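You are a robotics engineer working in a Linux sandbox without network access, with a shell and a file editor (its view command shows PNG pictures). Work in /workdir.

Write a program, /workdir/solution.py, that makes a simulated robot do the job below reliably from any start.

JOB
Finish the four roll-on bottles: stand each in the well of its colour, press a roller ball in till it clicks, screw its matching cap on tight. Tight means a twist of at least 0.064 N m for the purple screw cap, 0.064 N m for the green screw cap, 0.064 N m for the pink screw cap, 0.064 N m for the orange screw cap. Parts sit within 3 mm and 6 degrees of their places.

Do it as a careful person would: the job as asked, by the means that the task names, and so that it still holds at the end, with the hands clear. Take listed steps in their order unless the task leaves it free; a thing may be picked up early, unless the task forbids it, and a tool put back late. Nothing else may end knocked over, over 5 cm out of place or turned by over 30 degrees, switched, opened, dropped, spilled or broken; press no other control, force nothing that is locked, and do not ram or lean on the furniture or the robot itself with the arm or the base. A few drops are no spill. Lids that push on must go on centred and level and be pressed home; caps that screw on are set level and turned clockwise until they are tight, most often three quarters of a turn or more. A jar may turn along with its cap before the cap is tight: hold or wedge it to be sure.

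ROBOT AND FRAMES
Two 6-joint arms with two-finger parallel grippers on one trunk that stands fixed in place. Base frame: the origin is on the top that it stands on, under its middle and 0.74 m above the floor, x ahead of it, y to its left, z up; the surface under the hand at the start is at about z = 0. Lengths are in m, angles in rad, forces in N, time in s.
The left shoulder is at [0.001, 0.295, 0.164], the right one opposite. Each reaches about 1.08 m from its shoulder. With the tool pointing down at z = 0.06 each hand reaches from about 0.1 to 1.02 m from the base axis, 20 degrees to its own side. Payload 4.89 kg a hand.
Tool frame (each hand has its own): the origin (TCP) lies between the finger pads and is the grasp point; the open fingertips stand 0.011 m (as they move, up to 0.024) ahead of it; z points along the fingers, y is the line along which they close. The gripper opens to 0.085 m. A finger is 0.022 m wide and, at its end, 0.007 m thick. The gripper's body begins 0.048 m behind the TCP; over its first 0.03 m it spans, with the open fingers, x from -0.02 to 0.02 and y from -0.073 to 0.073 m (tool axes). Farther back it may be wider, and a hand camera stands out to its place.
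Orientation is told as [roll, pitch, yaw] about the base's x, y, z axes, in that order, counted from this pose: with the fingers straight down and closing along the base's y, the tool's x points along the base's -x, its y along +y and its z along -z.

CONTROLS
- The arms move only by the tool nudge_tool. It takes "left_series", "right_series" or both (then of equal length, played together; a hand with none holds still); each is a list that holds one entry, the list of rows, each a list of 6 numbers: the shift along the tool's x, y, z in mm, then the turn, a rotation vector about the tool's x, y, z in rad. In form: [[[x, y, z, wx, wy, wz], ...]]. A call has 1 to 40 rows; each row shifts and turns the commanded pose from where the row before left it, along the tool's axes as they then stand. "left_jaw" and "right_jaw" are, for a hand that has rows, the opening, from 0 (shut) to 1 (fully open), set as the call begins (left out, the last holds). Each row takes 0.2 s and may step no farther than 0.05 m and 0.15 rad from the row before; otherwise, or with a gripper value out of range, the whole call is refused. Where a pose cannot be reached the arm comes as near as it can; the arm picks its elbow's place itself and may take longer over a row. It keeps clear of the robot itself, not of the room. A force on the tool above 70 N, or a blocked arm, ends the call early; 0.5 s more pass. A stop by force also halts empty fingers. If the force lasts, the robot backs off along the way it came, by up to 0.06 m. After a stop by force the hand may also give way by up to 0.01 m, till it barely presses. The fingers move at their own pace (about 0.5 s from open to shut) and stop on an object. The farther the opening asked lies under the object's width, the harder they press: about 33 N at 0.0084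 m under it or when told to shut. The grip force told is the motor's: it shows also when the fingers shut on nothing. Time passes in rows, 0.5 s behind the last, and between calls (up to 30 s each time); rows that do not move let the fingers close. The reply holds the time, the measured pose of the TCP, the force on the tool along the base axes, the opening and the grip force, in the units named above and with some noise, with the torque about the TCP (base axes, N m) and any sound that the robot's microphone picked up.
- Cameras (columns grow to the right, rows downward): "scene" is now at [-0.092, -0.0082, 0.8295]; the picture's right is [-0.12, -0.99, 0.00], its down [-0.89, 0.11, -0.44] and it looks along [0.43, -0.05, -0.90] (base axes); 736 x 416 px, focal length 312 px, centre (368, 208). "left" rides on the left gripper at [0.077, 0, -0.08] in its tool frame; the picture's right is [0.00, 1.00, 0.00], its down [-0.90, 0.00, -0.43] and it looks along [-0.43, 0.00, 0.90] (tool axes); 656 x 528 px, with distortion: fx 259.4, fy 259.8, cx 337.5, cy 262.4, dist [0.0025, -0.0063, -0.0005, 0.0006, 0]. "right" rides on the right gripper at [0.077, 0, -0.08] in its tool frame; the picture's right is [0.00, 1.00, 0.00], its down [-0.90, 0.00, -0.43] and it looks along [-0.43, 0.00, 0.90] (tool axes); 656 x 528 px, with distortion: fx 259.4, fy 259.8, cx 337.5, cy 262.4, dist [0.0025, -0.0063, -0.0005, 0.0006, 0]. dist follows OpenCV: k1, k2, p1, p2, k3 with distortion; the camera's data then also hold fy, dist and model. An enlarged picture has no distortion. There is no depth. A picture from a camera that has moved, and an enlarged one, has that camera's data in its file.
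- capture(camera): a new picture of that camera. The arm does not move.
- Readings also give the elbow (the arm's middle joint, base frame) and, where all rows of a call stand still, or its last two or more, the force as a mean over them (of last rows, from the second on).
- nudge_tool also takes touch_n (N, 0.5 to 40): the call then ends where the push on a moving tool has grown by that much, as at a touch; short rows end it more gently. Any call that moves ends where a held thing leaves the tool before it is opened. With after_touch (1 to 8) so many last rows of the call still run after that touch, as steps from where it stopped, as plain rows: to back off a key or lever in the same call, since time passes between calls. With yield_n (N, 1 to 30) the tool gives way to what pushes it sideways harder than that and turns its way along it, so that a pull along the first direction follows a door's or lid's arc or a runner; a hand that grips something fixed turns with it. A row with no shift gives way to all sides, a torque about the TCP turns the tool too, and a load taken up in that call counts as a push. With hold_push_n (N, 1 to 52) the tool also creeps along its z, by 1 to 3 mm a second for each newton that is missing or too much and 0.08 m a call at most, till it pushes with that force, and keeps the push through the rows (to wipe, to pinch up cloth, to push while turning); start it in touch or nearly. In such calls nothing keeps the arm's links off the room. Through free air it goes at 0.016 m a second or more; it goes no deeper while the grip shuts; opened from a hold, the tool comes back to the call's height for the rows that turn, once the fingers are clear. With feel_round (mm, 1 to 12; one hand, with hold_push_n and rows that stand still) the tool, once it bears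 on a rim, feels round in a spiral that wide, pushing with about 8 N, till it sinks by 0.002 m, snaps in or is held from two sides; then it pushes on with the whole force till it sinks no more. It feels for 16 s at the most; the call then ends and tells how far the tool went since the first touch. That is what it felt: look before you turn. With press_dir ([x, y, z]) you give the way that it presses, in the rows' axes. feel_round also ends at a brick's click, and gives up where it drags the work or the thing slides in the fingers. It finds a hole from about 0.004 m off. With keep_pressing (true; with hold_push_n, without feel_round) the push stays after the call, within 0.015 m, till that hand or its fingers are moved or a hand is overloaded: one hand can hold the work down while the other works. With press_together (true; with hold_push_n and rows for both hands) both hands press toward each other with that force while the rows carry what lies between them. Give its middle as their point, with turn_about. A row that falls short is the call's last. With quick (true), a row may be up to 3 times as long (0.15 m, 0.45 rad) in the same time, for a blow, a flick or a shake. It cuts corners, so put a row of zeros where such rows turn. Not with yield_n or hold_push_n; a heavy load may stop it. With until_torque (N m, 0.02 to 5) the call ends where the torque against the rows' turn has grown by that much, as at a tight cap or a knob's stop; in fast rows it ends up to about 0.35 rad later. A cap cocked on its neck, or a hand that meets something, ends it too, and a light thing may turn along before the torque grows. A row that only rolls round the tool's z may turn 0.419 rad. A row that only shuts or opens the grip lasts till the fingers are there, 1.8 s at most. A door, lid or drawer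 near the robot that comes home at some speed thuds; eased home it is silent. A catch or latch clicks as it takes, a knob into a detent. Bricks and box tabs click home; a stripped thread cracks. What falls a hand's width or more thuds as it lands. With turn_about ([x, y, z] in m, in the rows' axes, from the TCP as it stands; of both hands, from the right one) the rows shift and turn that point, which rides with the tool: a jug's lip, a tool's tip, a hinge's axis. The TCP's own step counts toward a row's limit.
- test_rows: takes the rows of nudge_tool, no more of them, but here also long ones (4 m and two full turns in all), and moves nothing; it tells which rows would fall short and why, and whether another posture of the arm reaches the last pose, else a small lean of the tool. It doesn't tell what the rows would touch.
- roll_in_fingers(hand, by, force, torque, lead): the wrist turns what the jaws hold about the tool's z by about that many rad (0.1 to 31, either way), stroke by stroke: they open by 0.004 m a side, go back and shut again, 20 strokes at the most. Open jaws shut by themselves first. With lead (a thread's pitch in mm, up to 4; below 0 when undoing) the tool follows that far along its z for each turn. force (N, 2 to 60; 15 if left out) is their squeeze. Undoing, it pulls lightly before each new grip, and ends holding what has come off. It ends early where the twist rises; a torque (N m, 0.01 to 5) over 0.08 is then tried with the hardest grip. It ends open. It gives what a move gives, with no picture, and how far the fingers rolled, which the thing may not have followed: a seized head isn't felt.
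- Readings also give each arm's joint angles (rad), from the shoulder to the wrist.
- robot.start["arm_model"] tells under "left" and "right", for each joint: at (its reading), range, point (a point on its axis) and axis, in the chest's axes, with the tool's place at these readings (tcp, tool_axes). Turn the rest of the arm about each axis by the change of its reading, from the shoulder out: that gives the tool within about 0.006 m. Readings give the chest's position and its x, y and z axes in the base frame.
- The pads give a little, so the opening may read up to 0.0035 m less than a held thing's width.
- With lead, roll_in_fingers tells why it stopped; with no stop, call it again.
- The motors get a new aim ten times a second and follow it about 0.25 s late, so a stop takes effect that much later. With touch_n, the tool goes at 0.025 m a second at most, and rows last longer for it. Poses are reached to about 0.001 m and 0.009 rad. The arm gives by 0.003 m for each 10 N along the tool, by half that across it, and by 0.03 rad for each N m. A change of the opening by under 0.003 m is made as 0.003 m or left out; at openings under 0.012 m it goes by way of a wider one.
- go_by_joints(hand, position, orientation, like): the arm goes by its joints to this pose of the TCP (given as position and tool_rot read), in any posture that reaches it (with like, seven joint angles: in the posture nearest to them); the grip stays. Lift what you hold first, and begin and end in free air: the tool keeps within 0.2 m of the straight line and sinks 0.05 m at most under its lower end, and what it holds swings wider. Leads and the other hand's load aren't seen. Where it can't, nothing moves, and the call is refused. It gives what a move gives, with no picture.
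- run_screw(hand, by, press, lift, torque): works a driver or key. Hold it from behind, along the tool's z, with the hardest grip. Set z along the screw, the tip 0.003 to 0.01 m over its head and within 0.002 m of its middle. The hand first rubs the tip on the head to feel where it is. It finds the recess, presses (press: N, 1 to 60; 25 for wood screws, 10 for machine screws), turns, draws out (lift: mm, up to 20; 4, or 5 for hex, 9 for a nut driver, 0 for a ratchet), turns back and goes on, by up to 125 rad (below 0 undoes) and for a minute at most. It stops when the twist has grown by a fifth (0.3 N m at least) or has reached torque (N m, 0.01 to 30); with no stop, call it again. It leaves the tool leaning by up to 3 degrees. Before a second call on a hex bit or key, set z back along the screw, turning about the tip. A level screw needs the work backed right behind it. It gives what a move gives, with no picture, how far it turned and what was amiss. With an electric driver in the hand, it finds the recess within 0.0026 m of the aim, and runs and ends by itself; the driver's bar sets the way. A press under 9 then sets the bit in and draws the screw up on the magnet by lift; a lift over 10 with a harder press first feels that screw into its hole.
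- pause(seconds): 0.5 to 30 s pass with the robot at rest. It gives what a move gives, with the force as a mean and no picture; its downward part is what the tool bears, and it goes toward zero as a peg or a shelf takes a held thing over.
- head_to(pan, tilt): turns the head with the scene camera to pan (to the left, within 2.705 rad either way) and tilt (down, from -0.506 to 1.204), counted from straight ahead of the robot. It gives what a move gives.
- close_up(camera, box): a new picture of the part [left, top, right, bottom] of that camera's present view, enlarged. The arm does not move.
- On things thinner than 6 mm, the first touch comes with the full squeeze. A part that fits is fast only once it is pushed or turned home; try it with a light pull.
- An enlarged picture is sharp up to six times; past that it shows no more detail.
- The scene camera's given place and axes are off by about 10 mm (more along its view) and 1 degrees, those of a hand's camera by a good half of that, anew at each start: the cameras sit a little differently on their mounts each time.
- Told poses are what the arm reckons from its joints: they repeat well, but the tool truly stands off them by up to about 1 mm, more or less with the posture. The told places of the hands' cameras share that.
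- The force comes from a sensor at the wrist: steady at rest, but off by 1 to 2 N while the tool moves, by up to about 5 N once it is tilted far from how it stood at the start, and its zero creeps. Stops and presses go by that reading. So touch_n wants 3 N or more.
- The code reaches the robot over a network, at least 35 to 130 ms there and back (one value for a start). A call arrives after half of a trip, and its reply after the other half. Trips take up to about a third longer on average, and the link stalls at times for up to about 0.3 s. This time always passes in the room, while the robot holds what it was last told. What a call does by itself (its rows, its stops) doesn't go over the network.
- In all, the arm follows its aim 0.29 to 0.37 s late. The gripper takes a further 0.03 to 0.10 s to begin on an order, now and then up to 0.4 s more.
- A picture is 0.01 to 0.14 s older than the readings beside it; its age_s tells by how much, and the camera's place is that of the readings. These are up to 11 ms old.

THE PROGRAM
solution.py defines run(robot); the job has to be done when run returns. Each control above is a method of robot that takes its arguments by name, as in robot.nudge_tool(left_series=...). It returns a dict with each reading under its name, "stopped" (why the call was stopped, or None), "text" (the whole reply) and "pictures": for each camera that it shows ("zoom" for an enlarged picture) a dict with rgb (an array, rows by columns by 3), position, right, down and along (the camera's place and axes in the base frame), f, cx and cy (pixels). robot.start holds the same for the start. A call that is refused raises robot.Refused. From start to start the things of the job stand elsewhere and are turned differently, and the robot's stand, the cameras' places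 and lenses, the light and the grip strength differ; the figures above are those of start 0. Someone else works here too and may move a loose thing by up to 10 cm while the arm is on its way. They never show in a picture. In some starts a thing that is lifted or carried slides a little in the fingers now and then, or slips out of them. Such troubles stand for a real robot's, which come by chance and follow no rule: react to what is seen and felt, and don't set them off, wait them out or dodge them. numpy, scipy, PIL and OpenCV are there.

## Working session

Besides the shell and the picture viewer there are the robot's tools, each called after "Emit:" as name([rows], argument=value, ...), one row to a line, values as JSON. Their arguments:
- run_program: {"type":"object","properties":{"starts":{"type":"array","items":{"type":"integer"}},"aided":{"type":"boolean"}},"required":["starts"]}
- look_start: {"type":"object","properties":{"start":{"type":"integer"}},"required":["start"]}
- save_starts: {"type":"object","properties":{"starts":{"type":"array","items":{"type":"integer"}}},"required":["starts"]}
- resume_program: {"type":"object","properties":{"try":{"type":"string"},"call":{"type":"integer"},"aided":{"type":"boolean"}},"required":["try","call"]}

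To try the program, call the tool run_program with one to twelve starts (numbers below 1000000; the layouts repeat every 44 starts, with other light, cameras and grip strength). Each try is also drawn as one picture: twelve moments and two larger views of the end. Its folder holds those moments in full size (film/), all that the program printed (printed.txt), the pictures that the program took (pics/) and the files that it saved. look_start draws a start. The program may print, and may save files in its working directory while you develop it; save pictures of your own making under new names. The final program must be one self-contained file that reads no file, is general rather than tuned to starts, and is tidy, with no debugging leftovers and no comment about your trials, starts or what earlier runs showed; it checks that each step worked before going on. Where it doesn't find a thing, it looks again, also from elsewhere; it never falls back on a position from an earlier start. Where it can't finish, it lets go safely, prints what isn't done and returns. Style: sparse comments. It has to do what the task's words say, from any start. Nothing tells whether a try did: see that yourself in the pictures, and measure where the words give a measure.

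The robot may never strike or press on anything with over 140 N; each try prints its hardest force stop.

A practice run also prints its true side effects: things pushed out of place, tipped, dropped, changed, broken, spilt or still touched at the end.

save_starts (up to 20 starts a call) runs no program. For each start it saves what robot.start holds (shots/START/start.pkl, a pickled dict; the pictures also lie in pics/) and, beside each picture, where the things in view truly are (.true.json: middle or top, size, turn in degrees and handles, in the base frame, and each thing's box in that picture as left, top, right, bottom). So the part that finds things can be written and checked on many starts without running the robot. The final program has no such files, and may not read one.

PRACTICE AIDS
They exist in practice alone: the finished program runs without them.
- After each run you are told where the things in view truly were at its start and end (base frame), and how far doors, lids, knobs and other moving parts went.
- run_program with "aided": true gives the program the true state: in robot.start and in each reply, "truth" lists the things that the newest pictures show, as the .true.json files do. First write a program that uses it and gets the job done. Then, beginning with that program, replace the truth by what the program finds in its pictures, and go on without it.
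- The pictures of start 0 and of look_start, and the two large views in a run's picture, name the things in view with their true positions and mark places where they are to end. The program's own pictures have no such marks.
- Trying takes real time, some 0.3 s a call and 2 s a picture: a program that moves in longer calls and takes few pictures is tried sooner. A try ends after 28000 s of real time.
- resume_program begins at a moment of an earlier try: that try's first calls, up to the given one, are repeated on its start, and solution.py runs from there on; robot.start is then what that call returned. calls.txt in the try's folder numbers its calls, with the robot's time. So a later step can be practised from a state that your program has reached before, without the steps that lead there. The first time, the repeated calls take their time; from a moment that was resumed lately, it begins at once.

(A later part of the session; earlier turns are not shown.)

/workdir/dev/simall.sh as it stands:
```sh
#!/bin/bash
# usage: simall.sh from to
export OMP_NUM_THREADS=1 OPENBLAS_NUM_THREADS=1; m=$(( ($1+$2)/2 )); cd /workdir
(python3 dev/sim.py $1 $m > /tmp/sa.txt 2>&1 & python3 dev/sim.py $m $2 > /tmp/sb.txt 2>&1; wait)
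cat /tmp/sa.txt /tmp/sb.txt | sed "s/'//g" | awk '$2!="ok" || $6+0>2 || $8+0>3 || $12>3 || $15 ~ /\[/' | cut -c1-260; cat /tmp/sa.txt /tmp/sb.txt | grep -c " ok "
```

```bash
cd /workdir && cat src/b_plan.py
```

```text
# ---------------------------------------------------------------- arms and obstacles

JOINT_LOW = np.array([-2.9, -1.6, 0.3, -1.1, 0.35, -2.98])
JOINT_HIGH = np.array([2.9, 1.9, 2.8, 4.7, 2.8, 2.98])
WRIST_TO_TCP = 0.242
BERTH = 0.03        # extra room for the joints' housings, which the robot keeps clear of itself but not of the room


def arm_base(hand):
    return np.array([0.06, 0.42 * SIDE[hand], 0.164])


def arm_plane(hand, heading):
    c, s, zero = np.cos(heading), np.sin(heading), np.zeros_like(heading)
    return np.stack([c, s, zero], -1), SIDE[hand] * np.stack([s, -c, zero], -1)


def forward(hand, q):
    """Tool positions, tool rotations and link capsules (end, end, radius) for joint angles q."""
    ahead, across = arm_plane(hand, -SIDE[hand] * q[..., 0])
    lift, bend, flex, tilt, spin = (q[..., i, None] for i in range(1, 6))
    shoulder = arm_base(hand) + 0.138 * across
    elbow = shoulder + 0.425 * (np.sin(lift) * ahead + np.cos(lift) * UP)
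    fore = elbow - 0.131 * across
    wrist1 = fore + 0.392 * (np.sin(lift + bend) * ahead + np.cos(lift + bend) * UP)
    dip = lift + bend - flex
    link = np.cos(dip) * ahead - np.sin(dip) * UP
    wrist2 = wrist1 + 0.127 * across
    wrist3 = wrist2 + 0.1 * link
    z = np.cos(tilt) * across - np.sin(tilt) * (np.sin(dip) * ahead + np.cos(dip) * UP)
    x = -np.cos(spin) * link + SIDE[hand] * np.sin(spin) * np.cross(z, link)
    links = [(shoulder + 0.02 * across, shoulder - 0.1 * across, 0.062), (shoulder, elbow, 0.054),
             (elbow + 0.02 * across, fore + 0.01 * across, 0.06), (fore, wrist1, 0.043),
             (wrist1 - 0.02 * across, wrist2, 0.044), (wrist2 - 0.025 * link, wrist3, 0.044),
             (wrist3 - 0.025 * z, wrist3 + 0.1 * z, 0.044)]
    return wrist3 + WRIST_TO_TCP * z, np.stack([x, np.cross(z, x), z], -1), links


def inverse(hand, p, R):
    """Joint angles of the elbow-up posture; NaN where the pose is out of reach."""
    z = R[..., 2]
    w = p - WRIST_TO_TCP * z - arm_base(hand)
    with np.errstate(invalid="ignore"):
        reach = np.sqrt(w[..., 0] ** 2 + w[..., 1] ** 2 - 0.134 ** 2)
        heading = wrap(np.arctan2(w[..., 1], w[..., 0]) + SIDE[hand] * np.arctan2(0.134, reach))
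        ahead, across = arm_plane(hand, heading)
        tilt = np.arccos((z * across).sum(-1))
        dip = np.arctan2(-(z * ahead).sum(-1), -z[..., 2])
        out, high = reach - 0.1 * np.cos(dip), w[..., 2] + 0.1 * np.sin(dip)
        bend = np.arccos((out ** 2 + high ** 2 - 0.425 ** 2 - 0.392 ** 2) / (2 * 0.425 * 0.392))
        lift = np.arctan2(out, high) - np.arctan2(0.392 * np.sin(bend), 0.425 + 0.392 * np.cos(bend))
        link = np.cos(dip)[..., None] * ahead - np.sin(dip)[..., None] * UP
        spin = np.arctan2(SIDE[hand] * (R[..., 0] * np.cross(z, link)).sum(-1), -(R[..., 0] * link).sum(-1))
    return np.stack([-SIDE[hand] * heading, lift, bend, lift + bend - dip, tilt, spin], -1)


def joints_at(hand, poses):
    return inverse(hand, np.array([pose.p for pose in poses]), np.array([pose.R for pose in poses]))


def fingertip(opening):
    return np.interp(opening, [0.02, 0.035, 0.05, 0.085], [0.0244, 0.0232, 0.0212, 0.011])


def hand_spheres(opening):
    """Rows of x, y, z, radius in the tool frame."""
    gap, tip = opening / 2 / MM, fingertip(opening) / MM
    half = [(x, gap + 3.3, tip - back, 3.5) for x in (-7.5, 0, 7.5) for back in (3.5, 12, 23)]
    half += [(0, gap + 7, tip - back, 7.5) for back in (14, 26, 38)]
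    half += [(0, gap + 14, -36, 18), (0, 45, -62, 22), (0, 42, -85, 23), (80, 9, -101, 20)]
    middle = [(0, 0, -70, 24), (0, 0, -112, 42), (-38, 0, -103, 25), (52, 0, -115, 20)]
    return np.array(half + [(x, -y, z, r) for x, y, z, r in half] + middle) * MM


def thing_spheres(kind, pose):
    radius = HALF[kind][0] * (1.3 if kind == "bottle" else 1.1)
    along = np.linspace(-1, 1, 5) * (HALF[kind][2] - 0.6 * radius)
    return np.c_[pose.p + np.outer(along, pose.R[:, 2]), np.full(5, radius)]


@dataclass
class Box:
    pose: Pose
    half: np.ndarray
    rounding: float
    berth: float = BERTH


def box(frame, x, y, z, rounding=0.0, berth=BERTH):
    span = np.array([x, y, z], float)
    return Box(Pose(frame.to_world(span.mean(1)), frame.R), np.diff(span)[:, 0] / 2, rounding, berth)


def capsule(a, b, radius):
    a, b = np.array(a, float), np.array(b, float)
    z = unit(b - a)
    x = unit(np.cross(z, [0.31, 0.57, 0.76]))
    return Box(Pose((a + b) / 2, np.c_[x, np.cross(z, x), z]), np.linalg.norm(b - a) / 2 * UP, radius, berth=0)


def thing_box(thing):
    rounding = 0.002 if thing.kind == "bottle" else 0.5 * HALF[thing.kind][0]
    return Box(thing.pose, HALF[thing.kind] - rounding, rounding)


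def leaflet_box(site, leaflet):
    """leaflet is the middle of the sheet's lower edge; until it is measured, all its usual places count."""
    foot, half = (leaflet, 0.21) if leaflet else (site @ flat_pose(-0.012, 0.162, 0, 0), 0.325)
    return box(foot @ Pose(np.zeros(3), turn("x", LEAFLET_SLOPE)), (-half, half), (0, 0.297), (-0.05, 0), 0.005)


def fixed_obstacles(site, leaflet):
    base = flat_pose(0, 0, 0, 0)
    return [box(site, (-2, 2), (-2, 2), (-1, 0)),
            box(site, (-0.35, 0.35), (-0.115, 0.155), (-1, BOARD_TOP)),
            box(site, (-0.122, 0.122), (-0.042, 0.042), (-1, BLOCK_TOP)),
            box(site, (0.145, 0.325), (0.0775, 0.1025), (-1, RACK_TOP)),
            box(site, (-2, 2), (0.422, 2), (-1, 2)),                             # the walls, with a margin higher up
            box(site, (-2, 2), (0.42, 2), (0.14, 2), 0.02),
            box(site, (0.649, 2), (-2, 2), (-1, 2)),
            box(site, (0.655, 2), (-2, 2), (0.14, 2), 0.02, berth=0),
            box(site, (0.575, 1), (-1, -0.21), (0.32, 0.36), 0.02, berth=0.01),  # towel bar
            box(site, (0.55, 1), (-1, -0.38), (-1, 0.36), 0.02, berth=0.01),     # towel
            leaflet_box(site, leaflet),
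            capsule([0, 0, -0.05], [0, 0, 0.06], 0.06),                          # the head's pole
            box(base, (-0.09, 0.075), (-0.03, 0.03), (0.085, 0.115), 0.01, berth=0),
            capsule([0.005, 0, 0.1], [-0.09, 0, 0.8], 0.035),
            capsule([-0.09, -0.04, 0.84], [-0.09, 0.04, 0.84], 0.07)]


def column(hand):
    return capsule(arm_base(hand) - 0.164 * UP, arm_base(hand) + 0.01 * UP, 0.078)


def arm_obstacles(hand, q):
    p, R, links = forward(hand, q)
    return [capsule(a, b, radius + 0.012) for a, b, radius in links] + [
        box(Pose(p, R), (-0.02, 0.02), (-0.07, 0.07), (-0.1, 0.025), 0.015, berth=0),
        box(Pose(p, R), (-0.055, 0.1), (-0.04, 0.04), (-0.14, -0.08), 0.015, berth=0)]


def distances(points, boxes):
    """Signed distance from each point to each rounded box."""
    axes = np.stack([each.pose.R for each in boxes], -1).astype(np.float32)
    origins = np.stack([each.pose.p @ each.pose.R for each in boxes], -1).astype(np.float32)
    halves = np.stack([each.half for each in boxes], -1).astype(np.float32)
    flat = points.reshape(-1, 3).astype(np.float32)
    over = [np.abs(flat @ axes[:, i] - origins[i]) - halves[i] for i in range(3)]
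    outside = np.sqrt(sum(np.maximum(o, 0) ** 2 for o in over))
    inside = np.minimum(np.maximum(np.maximum(over[0], over[1]), over[2]), 0)
    radii = np.array([each.rounding for each in boxes], np.float32)
    return (outside + inside - radii).reshape(points.shape[:-1] + (len(boxes),))


def segment_distance(points, a, b):
    span = (b - a)[:, None]
    offset = points - a[:, None]
    share = np.clip((offset * span).sum(-1) / (span * span).sum(-1), 0, 1)
    return np.linalg.norm(offset - share[..., None] * span, axis=-1)


def clearance(hand, q, spheres, obstacles):
    """The least gap that the arm and its hand keep at each posture; -1 outside the joints' range."""
    gaps = np.full(len(q), -1.0)
    valid = np.flatnonzero(((q > JOINT_LOW) & (q < JOINT_HIGH)).all(-1))
    for start in range(0, len(valid), 100):
        part = valid[start:start + 100]
        p, R, links = forward(hand, q[part])
        points, radii = [p[:, None] + spheres[:, :3] @ R.transpose(0, 2, 1)], [spheres[:, 3]]
        for (a, b, radius), count in zip(links[::-1], (4, 3, 4, 9, 4, 8, 1)):
            points.append(a[:, None] + np.linspace(0, 1, count)[:, None] * (b - a)[:, None])
            radii.append(np.full(count, radius))
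        points, radii = np.concatenate(points, 1), np.concatenate(radii)
        tool, flange, wrist = len(spheres) + np.array([0, 4, 11])
        gap = distances(points, obstacles)
        gap[:, flange:] -= np.float32([each.berth for each in obstacles])
        gap = gap.min(-1) - radii
        post = np.broadcast_to(arm_base(hand), p.shape)
        own_parts = [(post - 0.164 * UP, post + 0.01 * UP, 0.078)] + links
        for (a, b, radius), count, spare in zip(own_parts, [wrist] * 3 + [tool] * 3, (0.012, 0.02, 0.016, 0.008, 0.008, 0.008)):
            own = segment_distance(points[:, :count], a, b) - radii[:count] - radius - spare
            gap[:, :count] = np.minimum(gap[:, :count], own)
        gaps[part] = gap.min(-1)
    return gaps


def room_for(hand, q, obstacles):
    """A rough least gap between the arm and the obstacles at each posture."""
    p, _, links = forward(hand, q)
    share = np.linspace(0, 1, 7)[:, None, None]
    return np.min([distances(a + share * (b - a), obstacles).min((0, 2)) - radius
                   for a, b, radius in links + [(links[-1][1], p, 0.08)]], 0)


def awkwardness(hand, q):
    """A cost for postures near the joints' ends or near the other arm's shoulder."""
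    resting = arm_obstacles(OTHER[hand], np.array([0, -0.45, 1.8, 1.35, np.pi / 2, 0]))[:2]
    crowding = 40 * np.clip(0.04 - room_for(hand, q, resting), 0, 0.12)
    return crowding + 0.15 * np.abs(q[:, 5]) + 4 * np.maximum(np.abs(q[:, [2, 5]]) - 2.6, 0).sum(-1)


def straight(a, b, step=0.045, swing=0.14):
    """Poses from a (left out) to b."""
    vector = Rotation.from_matrix(a.R.T @ b.R).as_rotvec()
    count = max(1, int(np.ceil(max(np.linalg.norm(b.p - a.p) / step, np.linalg.norm(vector) / swing))))
    return [Pose(a.p + share * (b.p - a.p), a.R @ Rotation.from_rotvec(share * vector).as_matrix())
            for share in np.arange(1, count + 1) / count]


def by_joints(hand, a, b, step=0.045, swing=0.14):
    """Poses along the straight line in joint space from a (left out) to b."""
    share = np.linspace(0, 1, 41)
    p, R, _ = forward(hand, a + share[:, None] * (b - a))
    turns = Rotation.from_matrix(R[:-1].transpose(0, 2, 1) @ R[1:]).magnitude()
    effort = np.r_[0, np.cumsum(np.maximum(np.linalg.norm(np.diff(p, axis=0), axis=1) / step, turns / swing) + 1e-9)]
    share = np.interp(np.linspace(0, effort[-1], int(np.ceil(effort[-1])) + 1)[1:], effort, share)
    p, R, _ = forward(hand, a + share[:, None] * (b - a))
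    return [Pose(*pair) for pair in zip(p, R)]


def lowest_point(p, R, spheres):
    return p[..., 2] + (R[..., 2, :] @ spheres[:, :3].T - spheres[:, 3]).min(-1)


def connect(first, last, is_free, rng):
    """Grows a random tree from each of two postures till they meet; the postures along that way, or None."""
    leverage = np.array([0.7, 0.7, 0.5, 0.3, 0.3, 0.1])

    def line(a, b):
        return np.linspace(a, b, int(np.abs(b - a) @ leverage / 0.02) + 2)[1:]

    def extend(tree, aim):
        branch = min(tree, key=lambda branch: np.abs(branch[-1] - aim) @ leverage)
        steps = line(branch[-1], aim)
        count = np.cumprod(is_free(steps)).sum()
        if count:
            tree.append(branch + [aim if count == len(steps) else steps[count * 2 // 3]])
        return count == len(steps)

    trees = [[first]], [[last]]
    for attempt in range(400):
        one, other = trees[attempt % 2], trees[1 - attempt % 2]
        extend(one, rng.normal(one[rng.integers(len(one))][-1], 0.1 / leverage))
        if extend(other, one[-1][-1]):
            way, rest = [first], trees[0][-1] + trees[1][-1][::-1]
            while len(rest) > 1:
                rest = rest[next((k for k in range(len(rest) - 1, 1, -1) if is_free(line(rest[0], rest[k])).all()), 1):]
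                way.append(rest[0])
            return way
    return None


def plan_route(hand, start, goal, spheres, obstacles, rng, direct=True):
    """Poses that lead from start to goal clear of everything, or None."""
    ends = clearance(hand, joints_at(hand, [start, goal]), spheres, obstacles)

    def is_free(q, margin, floor=-1.0):
        p, R, _ = forward(hand, q)
        for end, gap in zip((start, goal), ends):
            away = np.linalg.norm(p - end.p, axis=1) + 0.1 * np.abs(R - end.R).max((1, 2))
            margin = np.minimum(margin, gap - 0.002 + 0.1 * away)
        return (clearance(hand, q, spheres, obstacles) >= margin) & (lowest_point(p, R, spheres) > floor) & (R[:, 2, 2] < -0.3)

    def is_clear(route, margin):
        q = joints_at(hand, [start] + [pose for a, b in zip([start] + route, route) for pose in straight(a, b, 0.016, 0.075)])
        return np.abs(np.diff(q, axis=0)).max() < 0.25 and is_free(q[1:], margin).all()

    def across(height, margin, roundabout):
        """Up to that height, over, and down again."""
        first, last = (end.moved(max(0.0, height - lowest_point(end.p, end.R, spheres)) * UP) for end in (start, goal))
        up = straight(start, first) if first.p[2] > start.p[2] else []
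        down = straight(last, goal) if last.p[2] > goal.p[2] else []
        way, floor = joints_at(hand, [first, last]), min(height, 0.1) - 0.007
        if not is_free(joints_at(hand, up + [first, last] + down), margin).all():
            return None
        if roundabout:
            way = connect(*way, lambda q: is_free(q, margin, floor), rng) or []
        pace = (0.02, 0.08) if roundabout else ()
        middle = [pose for a, b in zip(way, way[1:]) for pose in by_joints(hand, a, b, *pace)]
        if middle and (roundabout or is_free(joints_at(hand, middle), margin, floor).all() and is_clear(up + middle + down, margin)):
            return up + middle + down
        return None

    distance, angle = apart(start, goal)
    if direct and distance < 0.08 and angle < 0.5 and is_clear(straight(start, goal), 0.008):
        return straight(start, goal)
    trials = [(height, 0.012, False) for height in (0.1, 0.115, 0.135, 0.17, 0.22, 0.3) if direct]
    trials += [(0.11, 0.012, True), (0.06, 0.01, True), (0.0, 0.005, True)] if ends[1] > -0.003 else []
    return next(filter(None, (across(*trial) for trial in trials)), None)


# ---------------------------------------------------------------- grasps and places

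APPROACH, LIFT = 0.055, 0.06
OFF_CENTRE = (0, 4, -4, 7.5, -7.5)      # mm across the pads


@dataclass
class Grasp:
    hand: str
    tool: Pose
    width: float
    opening: float
    cost: float


def grasp_shapes(thing, leans, spins):
    """Tool poses round a thing, with width and cost. The lean is the hand's angle from the thing's z."""
    along = {"bottle": 4, "cap": 1, "ball": 4.5 if thing.attitude == "lying" else 2.6}[thing.kind] * MM
    for lean, spin in product(leans, spins):
        R = thing.pose.R @ tool_rotation(spin, lean)
        if R[2, 2] > -0.45 or abs(R[2, 1]) > 0.55:
            continue
        pinch = thing.pose.p + along * thing.pose.R[:, 2]
        if thing.kind == "ball":                # so small that only the low corner of a tilted finger gets at it
            pinch = pinch + 7 * MM * R[2, 0] * R[:, 0]
        for depth in (3,) if thing.kind == "ball" else (6, 3.5, 1):
            if thing.kind == "cap" and depth < 3 and abs(np.sin(2 * lean)) < 0.8:
                continue
            tool = Pose(pinch + (depth * MM - fingertip(GRIP_WIDTH[thing.kind])) * R[:, 2], R)
            yield tool, GRIP_WIDTH[thing.kind], 0.1 * (6 - depth) + 4 * abs(R[2, 1])


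def makeshift_shapes(thing):
    """A lying thing taken by its ends or at a slant, for when its sides cannot be reached squarely."""
    axis, (radius, _, half) = thing.pose.R[:, 2], HALF[thing.kind]
    for skew, tilt in product(np.arange(16) * np.pi / 8, np.radians([0, 20, -20, 40, -40])):
        R = tool_rotation(np.arctan2(axis[1], axis[0]) + skew, tilt)
        width = 2 * (half * abs(np.sin(skew)) + radius * abs(np.cos(skew)))
        cost = 1 + 4 * abs(np.sin(2 * skew)) + (0.3 if thing.kind == "cap" else 2) * abs(np.sin(skew))
        for shift, depth in product(OFF_CENTRE, (5, 2, -1) if thing.kind == "cap" else (5, 2)):
            p = thing.pose.p + shift * MM * R[:, 0] + (depth * MM - fingertip(min(width, 0.05))) * R[:, 2]
            yield Pose(p, R), round(width, 3), cost + 0.15 * (6 - depth) + 0.04 * shift ** 2


def candidate_shapes(thing, purpose):
    """purpose: "seat" (along the axis, for fitting), "tip" (for a quarter turn) or "shift"."""
    count = 4 if thing.kind == "bottle" else 24
    spins = np.arange(count) * 2 * np.pi / count
    if thing.askew:
        return [(tool, width + 0.01, abs(tool.R[:, 0] @ thing.pose.R[:, 0]))
                for tool, width, _ in grasp_shapes(thing, [0.0], spins)]
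    if purpose == "seat":
        return list(grasp_shapes(thing, [0.0], spins))
    if purpose == "tip":
        leans = np.radians([45, -45, 38, -38, 52, -52, 60, -60] if thing.kind != "ball" else [30, -30, 36, -36])
        leans = np.pi - leans if thing.attitude == "inverted" else leans
        return [(tool, width, cost + 2 * abs(-tool.R[2, 2] - 0.707))
                for tool, width, cost in grasp_shapes(thing, leans, spins) if abs(tool.R[2, 1]) < 0.1]
    shapes = list(grasp_shapes(thing, np.radians(np.arange(-180, 180, 15)), spins[::2] if count == 24 else spins))
    if thing.attitude == "lying":
        shapes += makeshift_shapes(thing)
    else:
        shapes = [(tool.moved(shift * MM * tool.R[:, 0]), width, cost + 0.04 * shift ** 2) for tool, width, cost in shapes
                  for shift in (OFF_CENTRE if tool.R[2, 2] < -0.99 else (0,)) if abs(tool.R[2, 1]) < 0.1]
    return [(tool, width, cost + 4 * (1 + tool.R[2, 2])) for tool, width, cost in shapes]


def stroke_clearance(hand, tools, opening, obstacles):
    """For each tool pose, the least gap on the way in along z and on the way up."""
    spheres = hand_spheres(opening)
    p, R = np.array([tool.p for tool in tools]), np.array([tool.R for tool in tools])
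    q = inverse(hand, p, R)
    gap = clearance(hand, q, spheres, obstacles)
    for back, rise, spare in ((APPROACH, 0, 0.004), (0, LIFT, 0.004), (0.02, 0, 0), (0, 0.02, 0)):
        ok = np.flatnonzero(gap > 0)
        other = inverse(hand, p[ok] - back * R[ok, :, 2] + rise * UP, R[ok])
        gap[ok] = np.where(np.abs(other - q[ok]).max(-1) < 1, np.minimum(
            gap[ok], clearance(hand, other, spheres, obstacles) - spare), -1)
    return gap, q


def find_grasps(hand, thing, purpose, obstacles):
    shapes = candidate_shapes(thing, purpose)
    found = []
    for spare, penalty in ((0.016, 0), (0.007, 1.0)):
        for width in {width for _, width, _ in shapes}:
            group = [shape for shape in shapes if shape[1] == width]
            opening = min(width + spare, 0.085)
            gaps, q = stroke_clearance(hand, [tool for tool, _, _ in group], opening, obstacles)
            found += [Grasp(hand, tool, width, opening, cost + penalty + 250 * max(0, 0.006 - gap) + strain)
                      for (tool, _, cost), gap, strain in zip(group, gaps, awkwardness(hand, q)) if gap > 0.0015]
        if len(found) > 3:
            break
    return sorted(found, key=lambda grasp: grasp.cost)


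def free_spots(site, obstacles, near):
    """Roomy places on the board with their costs, the best first."""
    grid = np.array(list(product(np.arange(-0.3, 0.301, 0.03), np.arange(-0.075, 0.11, 0.03), [0.03])))
    points = site.to_world(grid)
    room = distances(points, obstacles[2:]).min(-1)
    cost = 2 * np.linalg.norm(points - near, axis=1) + 40 * np.maximum(0.075 - room, 0)
    cost += 8 * np.maximum(0.24 - points[:, 0], 0)
    chosen = []
    for k in np.argsort(cost):
        if room[k] > 0.035 and all(np.linalg.norm(points[k] - points[j]) > 0.05 for j in chosen):
            chosen.append(k)
    return [(points[k] * [1, 1, 0], cost[k]) for k in chosen[:14]]


def find_rests(grasp, thing, purpose, site, obstacles, margin):
    """Where and how to set a grasped thing down on the board: (cost, tool pose, thing) triples."""
    held = grasp.tool.inverse() @ thing.pose
    axis = held.R[:, 2]
    tilts = [0.0] if abs(axis[1]) > 0.7 else wrap(np.arange(4) * np.pi / 2 - np.arctan2(-axis[0], -axis[2]))
    ups = {tilt: round((tool_rotation(0, tilt) @ axis)[2]) for tilt in tilts if abs(tilt) < 1.15}
    if purpose == "tip":
        wanted = round(thing.pose.R[2, 2]) + 1
    else:
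        wanted = min(ups.values(), key=lambda up: abs(up - thing.pose.R[2, 2]))
    tilts = [tilt for tilt, up in ups.items() if up == wanted]
    height = BOARD_TOP + HALF[thing.kind][2 if wanted else 0]
    options = []
    for (spot, cost), yaw, tilt in product(free_spots(site, obstacles, thing.pose.p), np.arange(-6, 6) * np.pi / 6, tilts):
        R = tool_rotation(yaw, tilt)
        options.append((cost, Pose(spot + height * UP - R @ held.p, R)))
    if not options:
        return []
    gaps, q = stroke_clearance(grasp.hand, [tool for _, tool in options], grasp.width + 0.014, obstacles)
    travel = np.abs(q - joints_at(grasp.hand, [grasp.tool])).max(-1)
    rests = [(cost + strain + 0.3 * way + 250 * max(0, 0.005 - gap), tool, replace(thing, pose=tool @ held))
             for (cost, tool), gap, way, strain in zip(options, gaps, travel, awkwardness(grasp.hand, q)) if gap > margin]
    return sorted(rests, key=lambda rest: rest[0])
```

```bash
cd /workdir && cat src/c_vision.py
```

```text
# ---------------------------------------------------------------- pictures

def ramp(x, middle, width):
    return np.clip(0.5 + (x - middle) / width, 0, 1)


@dataclass
class Picture:
    rgb: np.ndarray
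    pose: Pose
    f: float
    centre: np.ndarray

    def pixels(self, local):
        return self.centre + self.f * local[..., :2] / np.maximum(local[..., 2:], 0.01)

    def project(self, points):
        return self.pixels(self.pose.to_local(points))

    def on_level(self, pixel, z):
        ray = self.pose.R @ np.r_[(pixel - self.centre) / self.f, 1]
        return self.pose.p + ray * (z - self.pose.p[2]) / min(ray[2], -0.01)

    def scale_at(self, point):
        return self.f / max(self.pose.to_local(point)[2], 0.01)

    def shows(self, pixels, border=1):
        return ((pixels > border) & (pixels < np.array(self.rgb.shape[1::-1]) - 1 - border)).all(-1)

    @cached_property
    def smooth(self):
        return cv2.GaussianBlur(self.rgb.astype(np.float32) + 2, (0, 0), 1.0)

    @staticmethod
    def surroundings(channel):
        coarse = cv2.resize(np.minimum(channel, 255).astype(np.uint8), None, fx=0.1, fy=0.1, interpolation=cv2.INTER_AREA)
        return cv2.resize(np.float32(cv2.medianBlur(coarse, 31)), channel.shape[::-1])

    @staticmethod
    def novelty(red, blue):
        """How seldom each pixel's colour occurs in a ring round the picture's middle, from 0 to 1."""
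        cells = tuple(np.clip(40 * channel + 80, 0, 159).astype(int) for channel in (red, blue))
        rows, columns = np.indices(red.shape)
        ring = np.abs(np.hypot(rows - rows.mean(), columns - columns.mean()) / len(red) - 0.28) < 0.04
        counts = np.bincount((160 * cells[0] + cells[1])[ring], minlength=160 ** 2).reshape(160, 160)
        return ramp(-np.log10(cv2.GaussianBlur(counts / ring.sum(), (0, 0), 1.0) + 1e-9), 3.2, 0.8)[cells]

    @cached_property
    def tints(self):
        """For each shade, how much each pixel looks like it, from 0 to 1."""
        hue, saturation, value = cv2.split(cv2.cvtColor(self.smooth, cv2.COLOR_RGB2HSV))
        light = value / self.surroundings(value)
        red, blue = (np.log(self.smooth[..., k] / self.smooth[..., 1]) for k in (0, 2))

        def within(low, high):
            return ramp((high - low) / 2 - np.abs((hue - (low + high) / 2 + 180) % 360 - 180), 0, 8)

        # Shaded faces are lit warmly by the table, so a dark purple has the hue of a bright pink.
        rosy = ramp(red + blue, 0.46, 0.16) * ramp(blue, -0.16, 0.15) * ramp(red, 0.07, 0.1)
        bluish = ramp(blue - 0.4 * red - 0.2 * np.log(light), 0.23, 0.12)
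        tints = {"purple": rosy * bluish * ramp(light, 0.2, 0.25),
                 "pink": rosy * (1 - bluish) * ramp(light, 0.45, 0.25),
                 "green": within(68, 158) * ramp(saturation, 0.24, 0.16) * ramp(light, 0.15, 0.25),
                 "orange": within(17, 48) * ramp(saturation + 0.12 * np.log2(light), 0.7, 0.2) * ramp(light, 0.35, 0.25)}
        tints["glass"] = within(335, 394) * ramp(saturation, 0.2, 0.2) * ramp(-light, -0.7, 0.3) * (1 - tints["pink"])
        pale = np.log(self.smooth.min(-1) / self.surroundings(self.smooth.min(-1)))
        tints["white"], tints["dull white"] = ramp(pale, 0.45, 1.0), ramp(pale, 0.2, 1.2)

        # Gloss and shade wash a cap's colour out; a faint cast counts too if the background lacks it.
        unclaimed = self.novelty(red, blue) * ramp(np.hypot(red, blue), 0.3, 0.15) * (1 - sum(tints[c] for c in COLOURS)).clip(0)
        for colour, cast in zip(COLOURS, np.radians([72, 235, 20, 308])):
            faint = unclaimed * ramp(np.cos(np.arctan2(blue, red) - cast), 0.86, 0.08)
            tints[colour + " cap"] = tints[colour] + np.float32(0.75 * faint)
        return tints

    def blobs(self, shade, z, known=()):
        """Middle pixel, place on the level z and area there of each patch of a shade outside the known bodies."""
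        mask = cv2.morphologyEx((self.tints[shade] > 0.5).astype(np.uint8), cv2.MORPH_CLOSE, np.ones((3, 3)))
        for corners in known:
            cv2.fillConvexPoly(mask, cv2.convexHull(self.project(corners).round().astype(np.int32)), 0)
        found = []
        for contour in cv2.findContours(mask, cv2.RETR_EXTERNAL, cv2.CHAIN_APPROX_SIMPLE)[0]:
            moments = cv2.moments(cv2.convexHull(contour))
            if moments["m00"] > 6:
                pixel = np.array([moments["m10"], moments["m01"]]) / moments["m00"]
                place = self.on_level(pixel, z)
                found.append((pixel, place, moments["m00"] / self.scale_at(place) ** 2))
        return found


def sample(image, pixels):
    grid = pixels.reshape(len(pixels), -1, 2).astype(np.float32)
    values = cv2.remap(image, grid, None, cv2.INTER_LINEAR, borderMode=cv2.BORDER_REPLICATE)
    return values.reshape(pixels.shape[:-1] + image.shape[2:])


def cuboid(x, y, z):
    return np.array(list(product(x, y, z)), float) * MM


def rings(radius, *levels):
    return np.concatenate([turn("z", np.arange(32) * np.pi / 16) @ [radius, 0, z] for z in levels]) * MM


BOTTLE_GLASS = [cuboid((-12.3, 12.3), (-12.3, 12.3), (-35.3, 20.3)), rings(8.8, 20, 35.5)]
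BOTTLE_LABEL = cuboid([12.6], (-10.3, 10.3), (-22.8, 17.2))
BLOCK_LABELS = [cuboid((-23.1, 23.1), (-8.1, 8.1), [0]) + [x, LABEL_Y, BLOCK_TOP] for x in WELL_X]


def patches(thing, eye):
    """The convex parts of a thing that show from eye: (shade, points in the thing's frame)."""
    if thing.kind == "cap":
        return [(thing.tint, rings(12, -15.5, 15.5))]
    if thing.kind == "ball":
        parts = [rings(7, 8)] if thing.is_plumb else [rings(7, -1, 8), rings(8, -3, -1)]
        parts += [rings(5.6, -11, -3)] if thing.attitude == "lying" else []
        return [(thing.tint, part) for part in parts] + [("glass", np.r_[rings(4.5, 8), rings(2.5, 11.2)])]
    eye = thing.pose.to_local(eye)
    faces = [R for R in turn("z", np.arange(4) * np.pi / 2) if unit(eye - 0.0125 * R[:, 0]) @ R[:, 0] > 0.1]
    return [("glass", part) for part in BOTTLE_GLASS] + [(thing.shade, BOTTLE_LABEL @ R.T) for R in faces]


def outline(picture, frame, parts, count=56):
    """Points spread along the joint outline of convex parts, with their outward normals in the picture."""
    corners = [picture.pixels(frame.to_world(part)).astype(np.float32) for part in parts]
    points, normals = [], []
    for part, pixels in zip(parts, corners):
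        hull = cv2.convexHull(pixels, returnPoints=False)[:, 0]
        ahead = np.roll(hull, -1)
        sides = pixels[ahead] - pixels[hull]
        lengths = np.linalg.norm(sides, axis=1)
        stops = (np.arange(count) + 0.5) / count * lengths.sum()
        k = np.searchsorted(np.cumsum(lengths), stops)
        share = (1 - (np.cumsum(lengths)[k] - stops) / lengths[k])[:, None]
        outward = unit(sides[k, ::-1] * [1, -1])
        others = [cv2.convexHull(other) for other in corners if other is not pixels]
        free = [all(cv2.pointPolygonTest(other, tuple(pixel), False) < 0 for other in others)
                for pixel in pixels[hull[k]] + share * sides[k] + outward]
        points.append((part[hull[k]] + share * (part[ahead[k]] - part[hull[k]]))[free])
        normals.append(outward[free])
    return np.concatenate(points), np.concatenate(normals)


def find_edges(picture, shade, local, normals, reach):
    """Looks along the normals for where a shade ends: the pixels, which of them are clear, and the scale."""
    pixels, scale = picture.pixels(local), picture.f / max(local[:, 2].mean(), 0.02)
    gap = int(np.clip(0.0012 * scale, 3, 10))
    half = int(2 * max(reach * scale, 2)) + gap
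    steps = np.arange(-half, half + 1) / 2
    lines = pixels[:, None] + steps[:, None] * normals[:, None]
    tint, colour = sample(picture.tints[shade], lines), sample(picture.smooth, lines)
    drop = np.maximum(tint[:, :-2 * gap] - tint[:, 2 * gap:], 0)
    response = drop * np.linalg.norm(colour[:, 2:] - colour[:, :-2], axis=-1)[:, gap - 1:1 - gap]
    peak = response.argmax(1)
    near = response ** 4 * (np.abs(np.arange(response.shape[1]) - peak[:, None]) <= 3) + 1e-12
    targets = pixels + (near @ steps[gap:-gap] / near.sum(1))[:, None] * normals
    return targets, (drop[np.arange(len(peak)), peak] > 0.2) & picture.shows(targets, gap), scale


def fit_edges(pictures, parts, place, start, reaches, stiffness, lowest=-1.0):
    """Adjusts the numbers x till the parts' outlines, from the height lowest up, meet the edges in the pictures.

    place(x) gives the parts' frame as each camera sees it. Also returns the share of the outlines that fit."""
    x = np.array(start, float)
    for reach in reaches:
        found, total = [], 0
        for (k, frame), shade in product(enumerate(place(x)), {shade for shade, _ in parts}):
            points, normals = outline(pictures[k], frame, [part for name, part in parts if name == shade])
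            targets, good, scale = find_edges(pictures[k], shade, frame.to_world(points), normals, reach)
            good &= points[:, 2] > lowest
            total += (points[:, 2] > lowest).sum()
            found.append((k, points[good], targets[good], normals[good] / scale / MM))

        def misses(y):
            frames = place(y)
            return np.concatenate([((pictures[k].pixels(frames[k].to_world(points)) - targets) * normals).sum(1)
                                   for k, points, targets, normals in found])

        x = least_squares(lambda y: np.r_[misses(y), (y - start) * stiffness], x, loss="cauchy",
                          f_scale=0.15 * reach / MM, x_scale=1 / np.array(stiffness), max_nfev=15).x
    return x, (np.abs(misses(x)) < 0.6).sum() / total


# ---------------------------------------------------------------- the block and the leaflet

def find_labels(picture):
    """The pixels of the block's labels, by their colour's index: at least three in a row at the wells' pitch."""
    blobs = [[(pixel, place) for pixel, place, area in picture.blobs(colour, BLOCK_TOP) if 2e-4 < area < 11e-4]
             for colour in COLOURS]
    best = {}
    for first, last in ((0, 3), (0, 2), (1, 3)):
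        for (_, a), (_, b) in product(blobs[first], blobs[last]):
            pitch = (b - a) / (last - first)
            if abs(np.linalg.norm(pitch) / 0.056 - 1) < 0.09 and pitch[1] < 0:
                row = {k: pixel for k in range(4) for pixel, place in blobs[k]
                       if np.linalg.norm(place - a - (k - first) * pitch) < 0.005}
                best = max(best, row, key=len)
    return best if len(best) >= 3 else {}


def block_from_labels(picture, labels):
    places = np.array([picture.on_level(pixel, BLOCK_TOP) for pixel in labels.values()])
    (dx, dy), (x, y) = np.polyfit(WELL_X[list(labels)], places[:, :2], 1)
    return flat_pose(x, y, 0, np.arctan2(dy, dx)) @ flat_pose(0, -LABEL_Y, 0, 0)


def small_motion(x):
    return Pose(x[:3], Rotation.from_rotvec(x[3:]).as_matrix())


def calibrate(pictures, site):
    """The block's pose, the camera's offset from its told pose, and how well both fit the pictures."""
    labels = [find_labels(picture) for picture in pictures]
    stiffness = np.array([10, 10, 1, 30, 30, 30, 15, 15, 15.0])

    def place(x):
        return [(picture.pose @ small_motion(x[3:])).inverse() @ flat_pose(x[0], x[1], 0, x[2]) for picture in pictures]

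    def misses(x):
        return np.concatenate([picture.pixels(frame.to_world(BLOCK_LABELS[k].mean(0))) - pixel
                               for picture, frame, row in zip(pictures, place(x), labels) for k, pixel in row.items()]
                              + [(x - start) * stiffness])

    start = np.r_[site.p[:2], site.yaw, np.zeros(6)]
    x = least_squares(misses, start, loss="soft_l1", x_scale=1 / stiffness).x
    x, share = fit_edges(pictures, list(zip(COLOURS, BLOCK_LABELS)), place, x, (0.003, 0.0015, 0.001), stiffness)
    return flat_pose(x[0], x[1], 0, x[2]), small_motion(x[3:]), share


def find_leaflet(picture, site):
    """The middle of the pale sheet's lower edge, and how clearly its edges stand out from the table."""
    wood = (picture.smooth[..., 0] - picture.smooth[..., 2]) / picture.smooth.sum(-1)
    slope = np.array([0, np.cos(LEAFLET_SLOPE), np.sin(LEAFLET_SLOPE)])
    lower = [([x, 0, 0.002], [0, 0.002, 0]) for x in np.linspace(-0.2, 0.2, 41)]
    sides = [([0.21 * side, 0, 0.002] + up * slope, [-0.002 * side, 0, 0])
             for side in (-1, 1) for up in np.linspace(0.003, 0.06, 12)]
    points, inward = np.array(lower + sides).transpose(1, 0, 2)

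    def best_of(*ranges):
        grid = np.array(list(product(*ranges)))
        shift, R = np.c_[grid[:, :2], np.zeros(len(grid))][:, None], turn("z", grid[:, 2]).transpose(0, 2, 1)
        outside, inside = (picture.project(site.to_world((points + sign * inward) @ R + shift)) for sign in (-1, 1))
        contrast = np.clip(sample(wood, outside) - sample(wood, inside), -0.08, 0.08) * picture.shows(outside)
        return grid[contrast.mean(1).argmax()], contrast.mean(1).max() / 0.08

    (_, y, yaw), _ = best_of([0], np.arange(0.16, 0.225, 0.002), np.arange(-0.1, 0.1, 0.008))
    around = np.linspace(-1, 1, 9)
    (x, rise, yaw), _ = best_of(np.arange(-0.16, 0.16, 0.002), y + np.arange(-0.014, 0.015, 0.002), [yaw])
    (x, y, yaw), contrast = best_of(x + 0.003 * around, rise + 0.003 * around, yaw + 0.01 * around)
    return site @ flat_pose(x, y, 0, yaw), contrast


# ---------------------------------------------------------------- bottles, balls and caps

SURFACES = {BLOCK_TOP: (0, 0, 0.12, 0.04), RACK_TOP: (0.235, 0.09, 0.09, 0.0125),
            BOARD_TOP: (0, 0.02, 0.35, 0.135), 0.0: (0, 0, 9, 9)}


def stances(kind):
    """How a thing may rest: its tilt, the height of its middle, and the level under it or None for the rack's sockets."""
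    flat = [(tilt, level + HALF[kind][0 if tilt else 2], level) for tilt, level in product((0, np.pi / 2), SURFACES)]
    return flat + ([(0, SOCKETS[0, 2], None), (0.35, 0.035, None), (0.6, 0.035, None)] if kind == "ball" else [])


def nearest_socket(site, point):
    return min(site.to_world(SOCKETS), key=lambda socket: np.linalg.norm(socket - point))


def may_rest_on(site, eye, point, level, doubt):
    """Whether a thing with its middle there, give or take the doubt, can rest on that level and be seen."""
    if level is None:
        return np.linalg.norm((nearest_socket(site, point) - point)[:2]) < 1.2 * doubt

    def inside(top, z):
        (x, y, _), (mx, my, dx, dy) = site.to_local(point + (eye - point) * max(z - point[2], 0) / eye[2]), SURFACES[top]
        return min(dx - abs(x - mx), dy - abs(y - my))

    return inside(level, 0) > -doubt and all(max(inside(top, 0) + 0.008, inside(top, top)) < doubt
                                             for top in SURFACES if top > level)


def socketed(site, ball):
    """A standing ball whose head is a little beside a socket leans in it."""
    socket = nearest_socket(site, ball.pose.p)
    x, y, z = ball.pose.to_world(0.008 * UP) - socket
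    if 0.003 * ball.is_plumb < np.hypot(x, y) < 0.013 and z > 0.005:
        return replace(ball, pose=flat_pose(*socket, np.arctan2(y, x)), askew=True)
    return replace(ball, pose=flat_pose(*ball.pose.p, 0))


def stencil(picture, thing, shrink, origin):
    """Weights that reward a thing's shades inside its outline and count them against it just outside."""
    canvas = np.zeros((141, 141), np.uint8)
    for shade, points in patches(thing, picture.pose.p):
        pixels = (picture.project(thing.pose.to_world(points)) + 0.5) * shrink - 0.5 - origin
        corners = cv2.convexHull((8 * pixels).round().astype(np.int32))
        cv2.fillConvexPoly(canvas, corners, 1 if shade == "glass" else 2, shift=3)
    rim = (cv2.dilate(canvas, np.ones((7, 7))) > 0) & (canvas == 0)
    weights = {thing.tint: (canvas == 2) - 0.5 * (canvas == 1) - 0.5 * rim, "glass": 0.5 * (canvas == 1)}
    return weights, (canvas == 2).sum() + 0.5 * (canvas == 1).sum()


def sharpness(picture, thing):
    """How much of a thing's silhouette runs along sharp changes in the picture, from 0 to 1."""
    parts = patches(thing, picture.pose.p)
    points, normals = outline(picture, picture.pose.inverse() @ thing.pose,
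                              [part for shade, part in parts if shade == parts[0][0]])
    steps = np.linspace(-1, 1, 7) * max(0.0012 * picture.scale_at(thing.pose.p), 3)
    pixels = picture.project(thing.pose.to_world(points))
    colour = np.log(sample(picture.smooth, pixels[:, None] + steps[:, None] * normals[:, None]) + 12)
    change = np.linalg.norm(colour[:, 2:] - colour[:, :-2], axis=-1)
    return ramp(change.max(1) - change.min(1), 0.15, 0.2).mean()


def recognise(picture, site, index, pixel, kinds, taken=()):
    """The thing of one of these kinds that best explains what is near a pixel, off the taken places; its score up to 1."""
    shrink = min(1.0, 1000 / picture.scale_at(picture.on_level(pixel, 0.03)))
    maps = {shade: np.pad(cv2.resize(tint, None, fx=shrink, fy=shrink, interpolation=cv2.INTER_AREA), 120)
            for shade, tint in picture.tints.items()}
    origin = (np.clip(pixel, 0, picture.rgb.shape[1::-1]) * shrink).astype(int) - 70

    def match(thing, slack):
        weights, total = stencil(picture, thing, shrink, origin)
        (x, y), size = origin + 120 - slack, 141 + 2 * slack
        response = sum(cv2.matchTemplate(maps[shade][y:y + size, x:x + size], np.float32(weight), cv2.TM_CCORR)
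                       for shade, weight in weights.items())
        _, gain, _, spot = cv2.minMaxLoc(response)
        return gain / max(total, 1), (np.array(spot) - slack) / shrink

    results = [(0.0, None)]
    for kind, (tilt, height, level) in [(kind, stance) for kind in kinds for stance in stances(kind)]:
        if not may_rest_on(site, picture.pose.p, picture.on_level(pixel, height), level, 0.014):
            continue

        def resting(yaw, shift=0):
            return Thing(kind, index, Pose(picture.on_level(pixel + shift, height), turn("z", yaw) @ turn("y", tilt)))

        span = (180 if kind == "cap" else 360) if tilt else 90 if kind == "bottle" else 1
        trials = [(*match(resting(yaw), 18), yaw) for yaw in np.radians(np.arange(0, span, 10))]
        guesses = [resting(yaw, shift) for _, shift, yaw in sorted(trials, key=lambda trial: -trial[0])[:5:2]]
        if guesses[0].attitude == "lying" and kind != "cap":
            guesses = guesses[:1] if kind == "bottle" else guesses
            guesses += [reversed_thing(guess) for guess in guesses]
        for guess in guesses:
            thing, share = refine(picture, guess)
            if any(np.linalg.norm(picture.on_level(picture.project(thing.pose.p), p[2]) - p) < 0.011 for p in taken):
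                continue
            foot = thing.pose.to_world(-0.0075 * UP) if level is None else thing.pose.p
            unlikely = sum(0.06 * (not may_rest_on(site, picture.pose.p, foot, level, doubt)) for doubt in (0.003, 0.006, 0.009))
            unlikely += 0.02 * (level != BOARD_TOP and height != SOCKETS[0, 2])
            filled = match(thing, 0)[0] + 0.3 * (kind == "ball")
            results.append((min((filled + 2 * share + 2 * sharpness(picture, thing)) / 5, filled + 0.35) - unlikely, thing))
    score, thing = max(results, key=lambda result: result[0])
    return socketed(site, thing) if thing and (thing.kind, thing.attitude) == ("ball", "upright") else thing, score


def reversed_thing(thing):
    """The same thing end for end, with its coloured part staying in place."""
    shift = {"bottle": 2 * BOTTLE_LABEL[:, 2].mean(), "ball": -0.003, "cap": 0.0}[thing.kind]
    return replace(thing, pose=thing.pose @ Pose(shift * UP, turn("x", np.pi)))


def refine(picture, thing, lowest=-1.0):
    """Shifts and turns a thing on its surface till it fits its edges; also returns the share that fits."""
    parts = [part for part in patches(thing, picture.pose.p) if part[0] != "glass"]
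    if not parts:
        return thing, 0.0

    def pose(x):
        return Pose(thing.pose.p + [x[0], x[1], 0], turn("z", x[2]) @ thing.pose.R)

    x, share = fit_edges([picture], parts, lambda x: [picture.pose.inverse() @ pose(x)], np.zeros(3),
                         (0.004, 0.002, 0.001), [50, 50, 1], lowest)
    return replace(thing, pose=pose(x)), share


def orient_cap(picture, cap):
    """The cap with z toward its closed end, going by the end in view; None if that end shows too little."""
    eye = cap.pose.to_local(picture.pose.p)
    end = np.sign(eye[2])
    *inside, rim = (sample(picture.smooth.max(-1), picture.project(cap.pose.to_world(rings(radius, 15.5 * end))))
                    for radius in (5, 7, 10.3))
    evenness = np.percentile(np.minimum(*inside) / rim, 20)
    if unit(eye - end * HALF["cap"][2] * UP)[2] * end < 0.3 or 0.68 < evenness < 0.79:
        return None
    return cap if (evenness > 0.73) == (end > 0) else reversed_thing(cap)
```

```bash
cd /workdir && timeout 570 dev/simall.sh 0 44
```

```text
44
```

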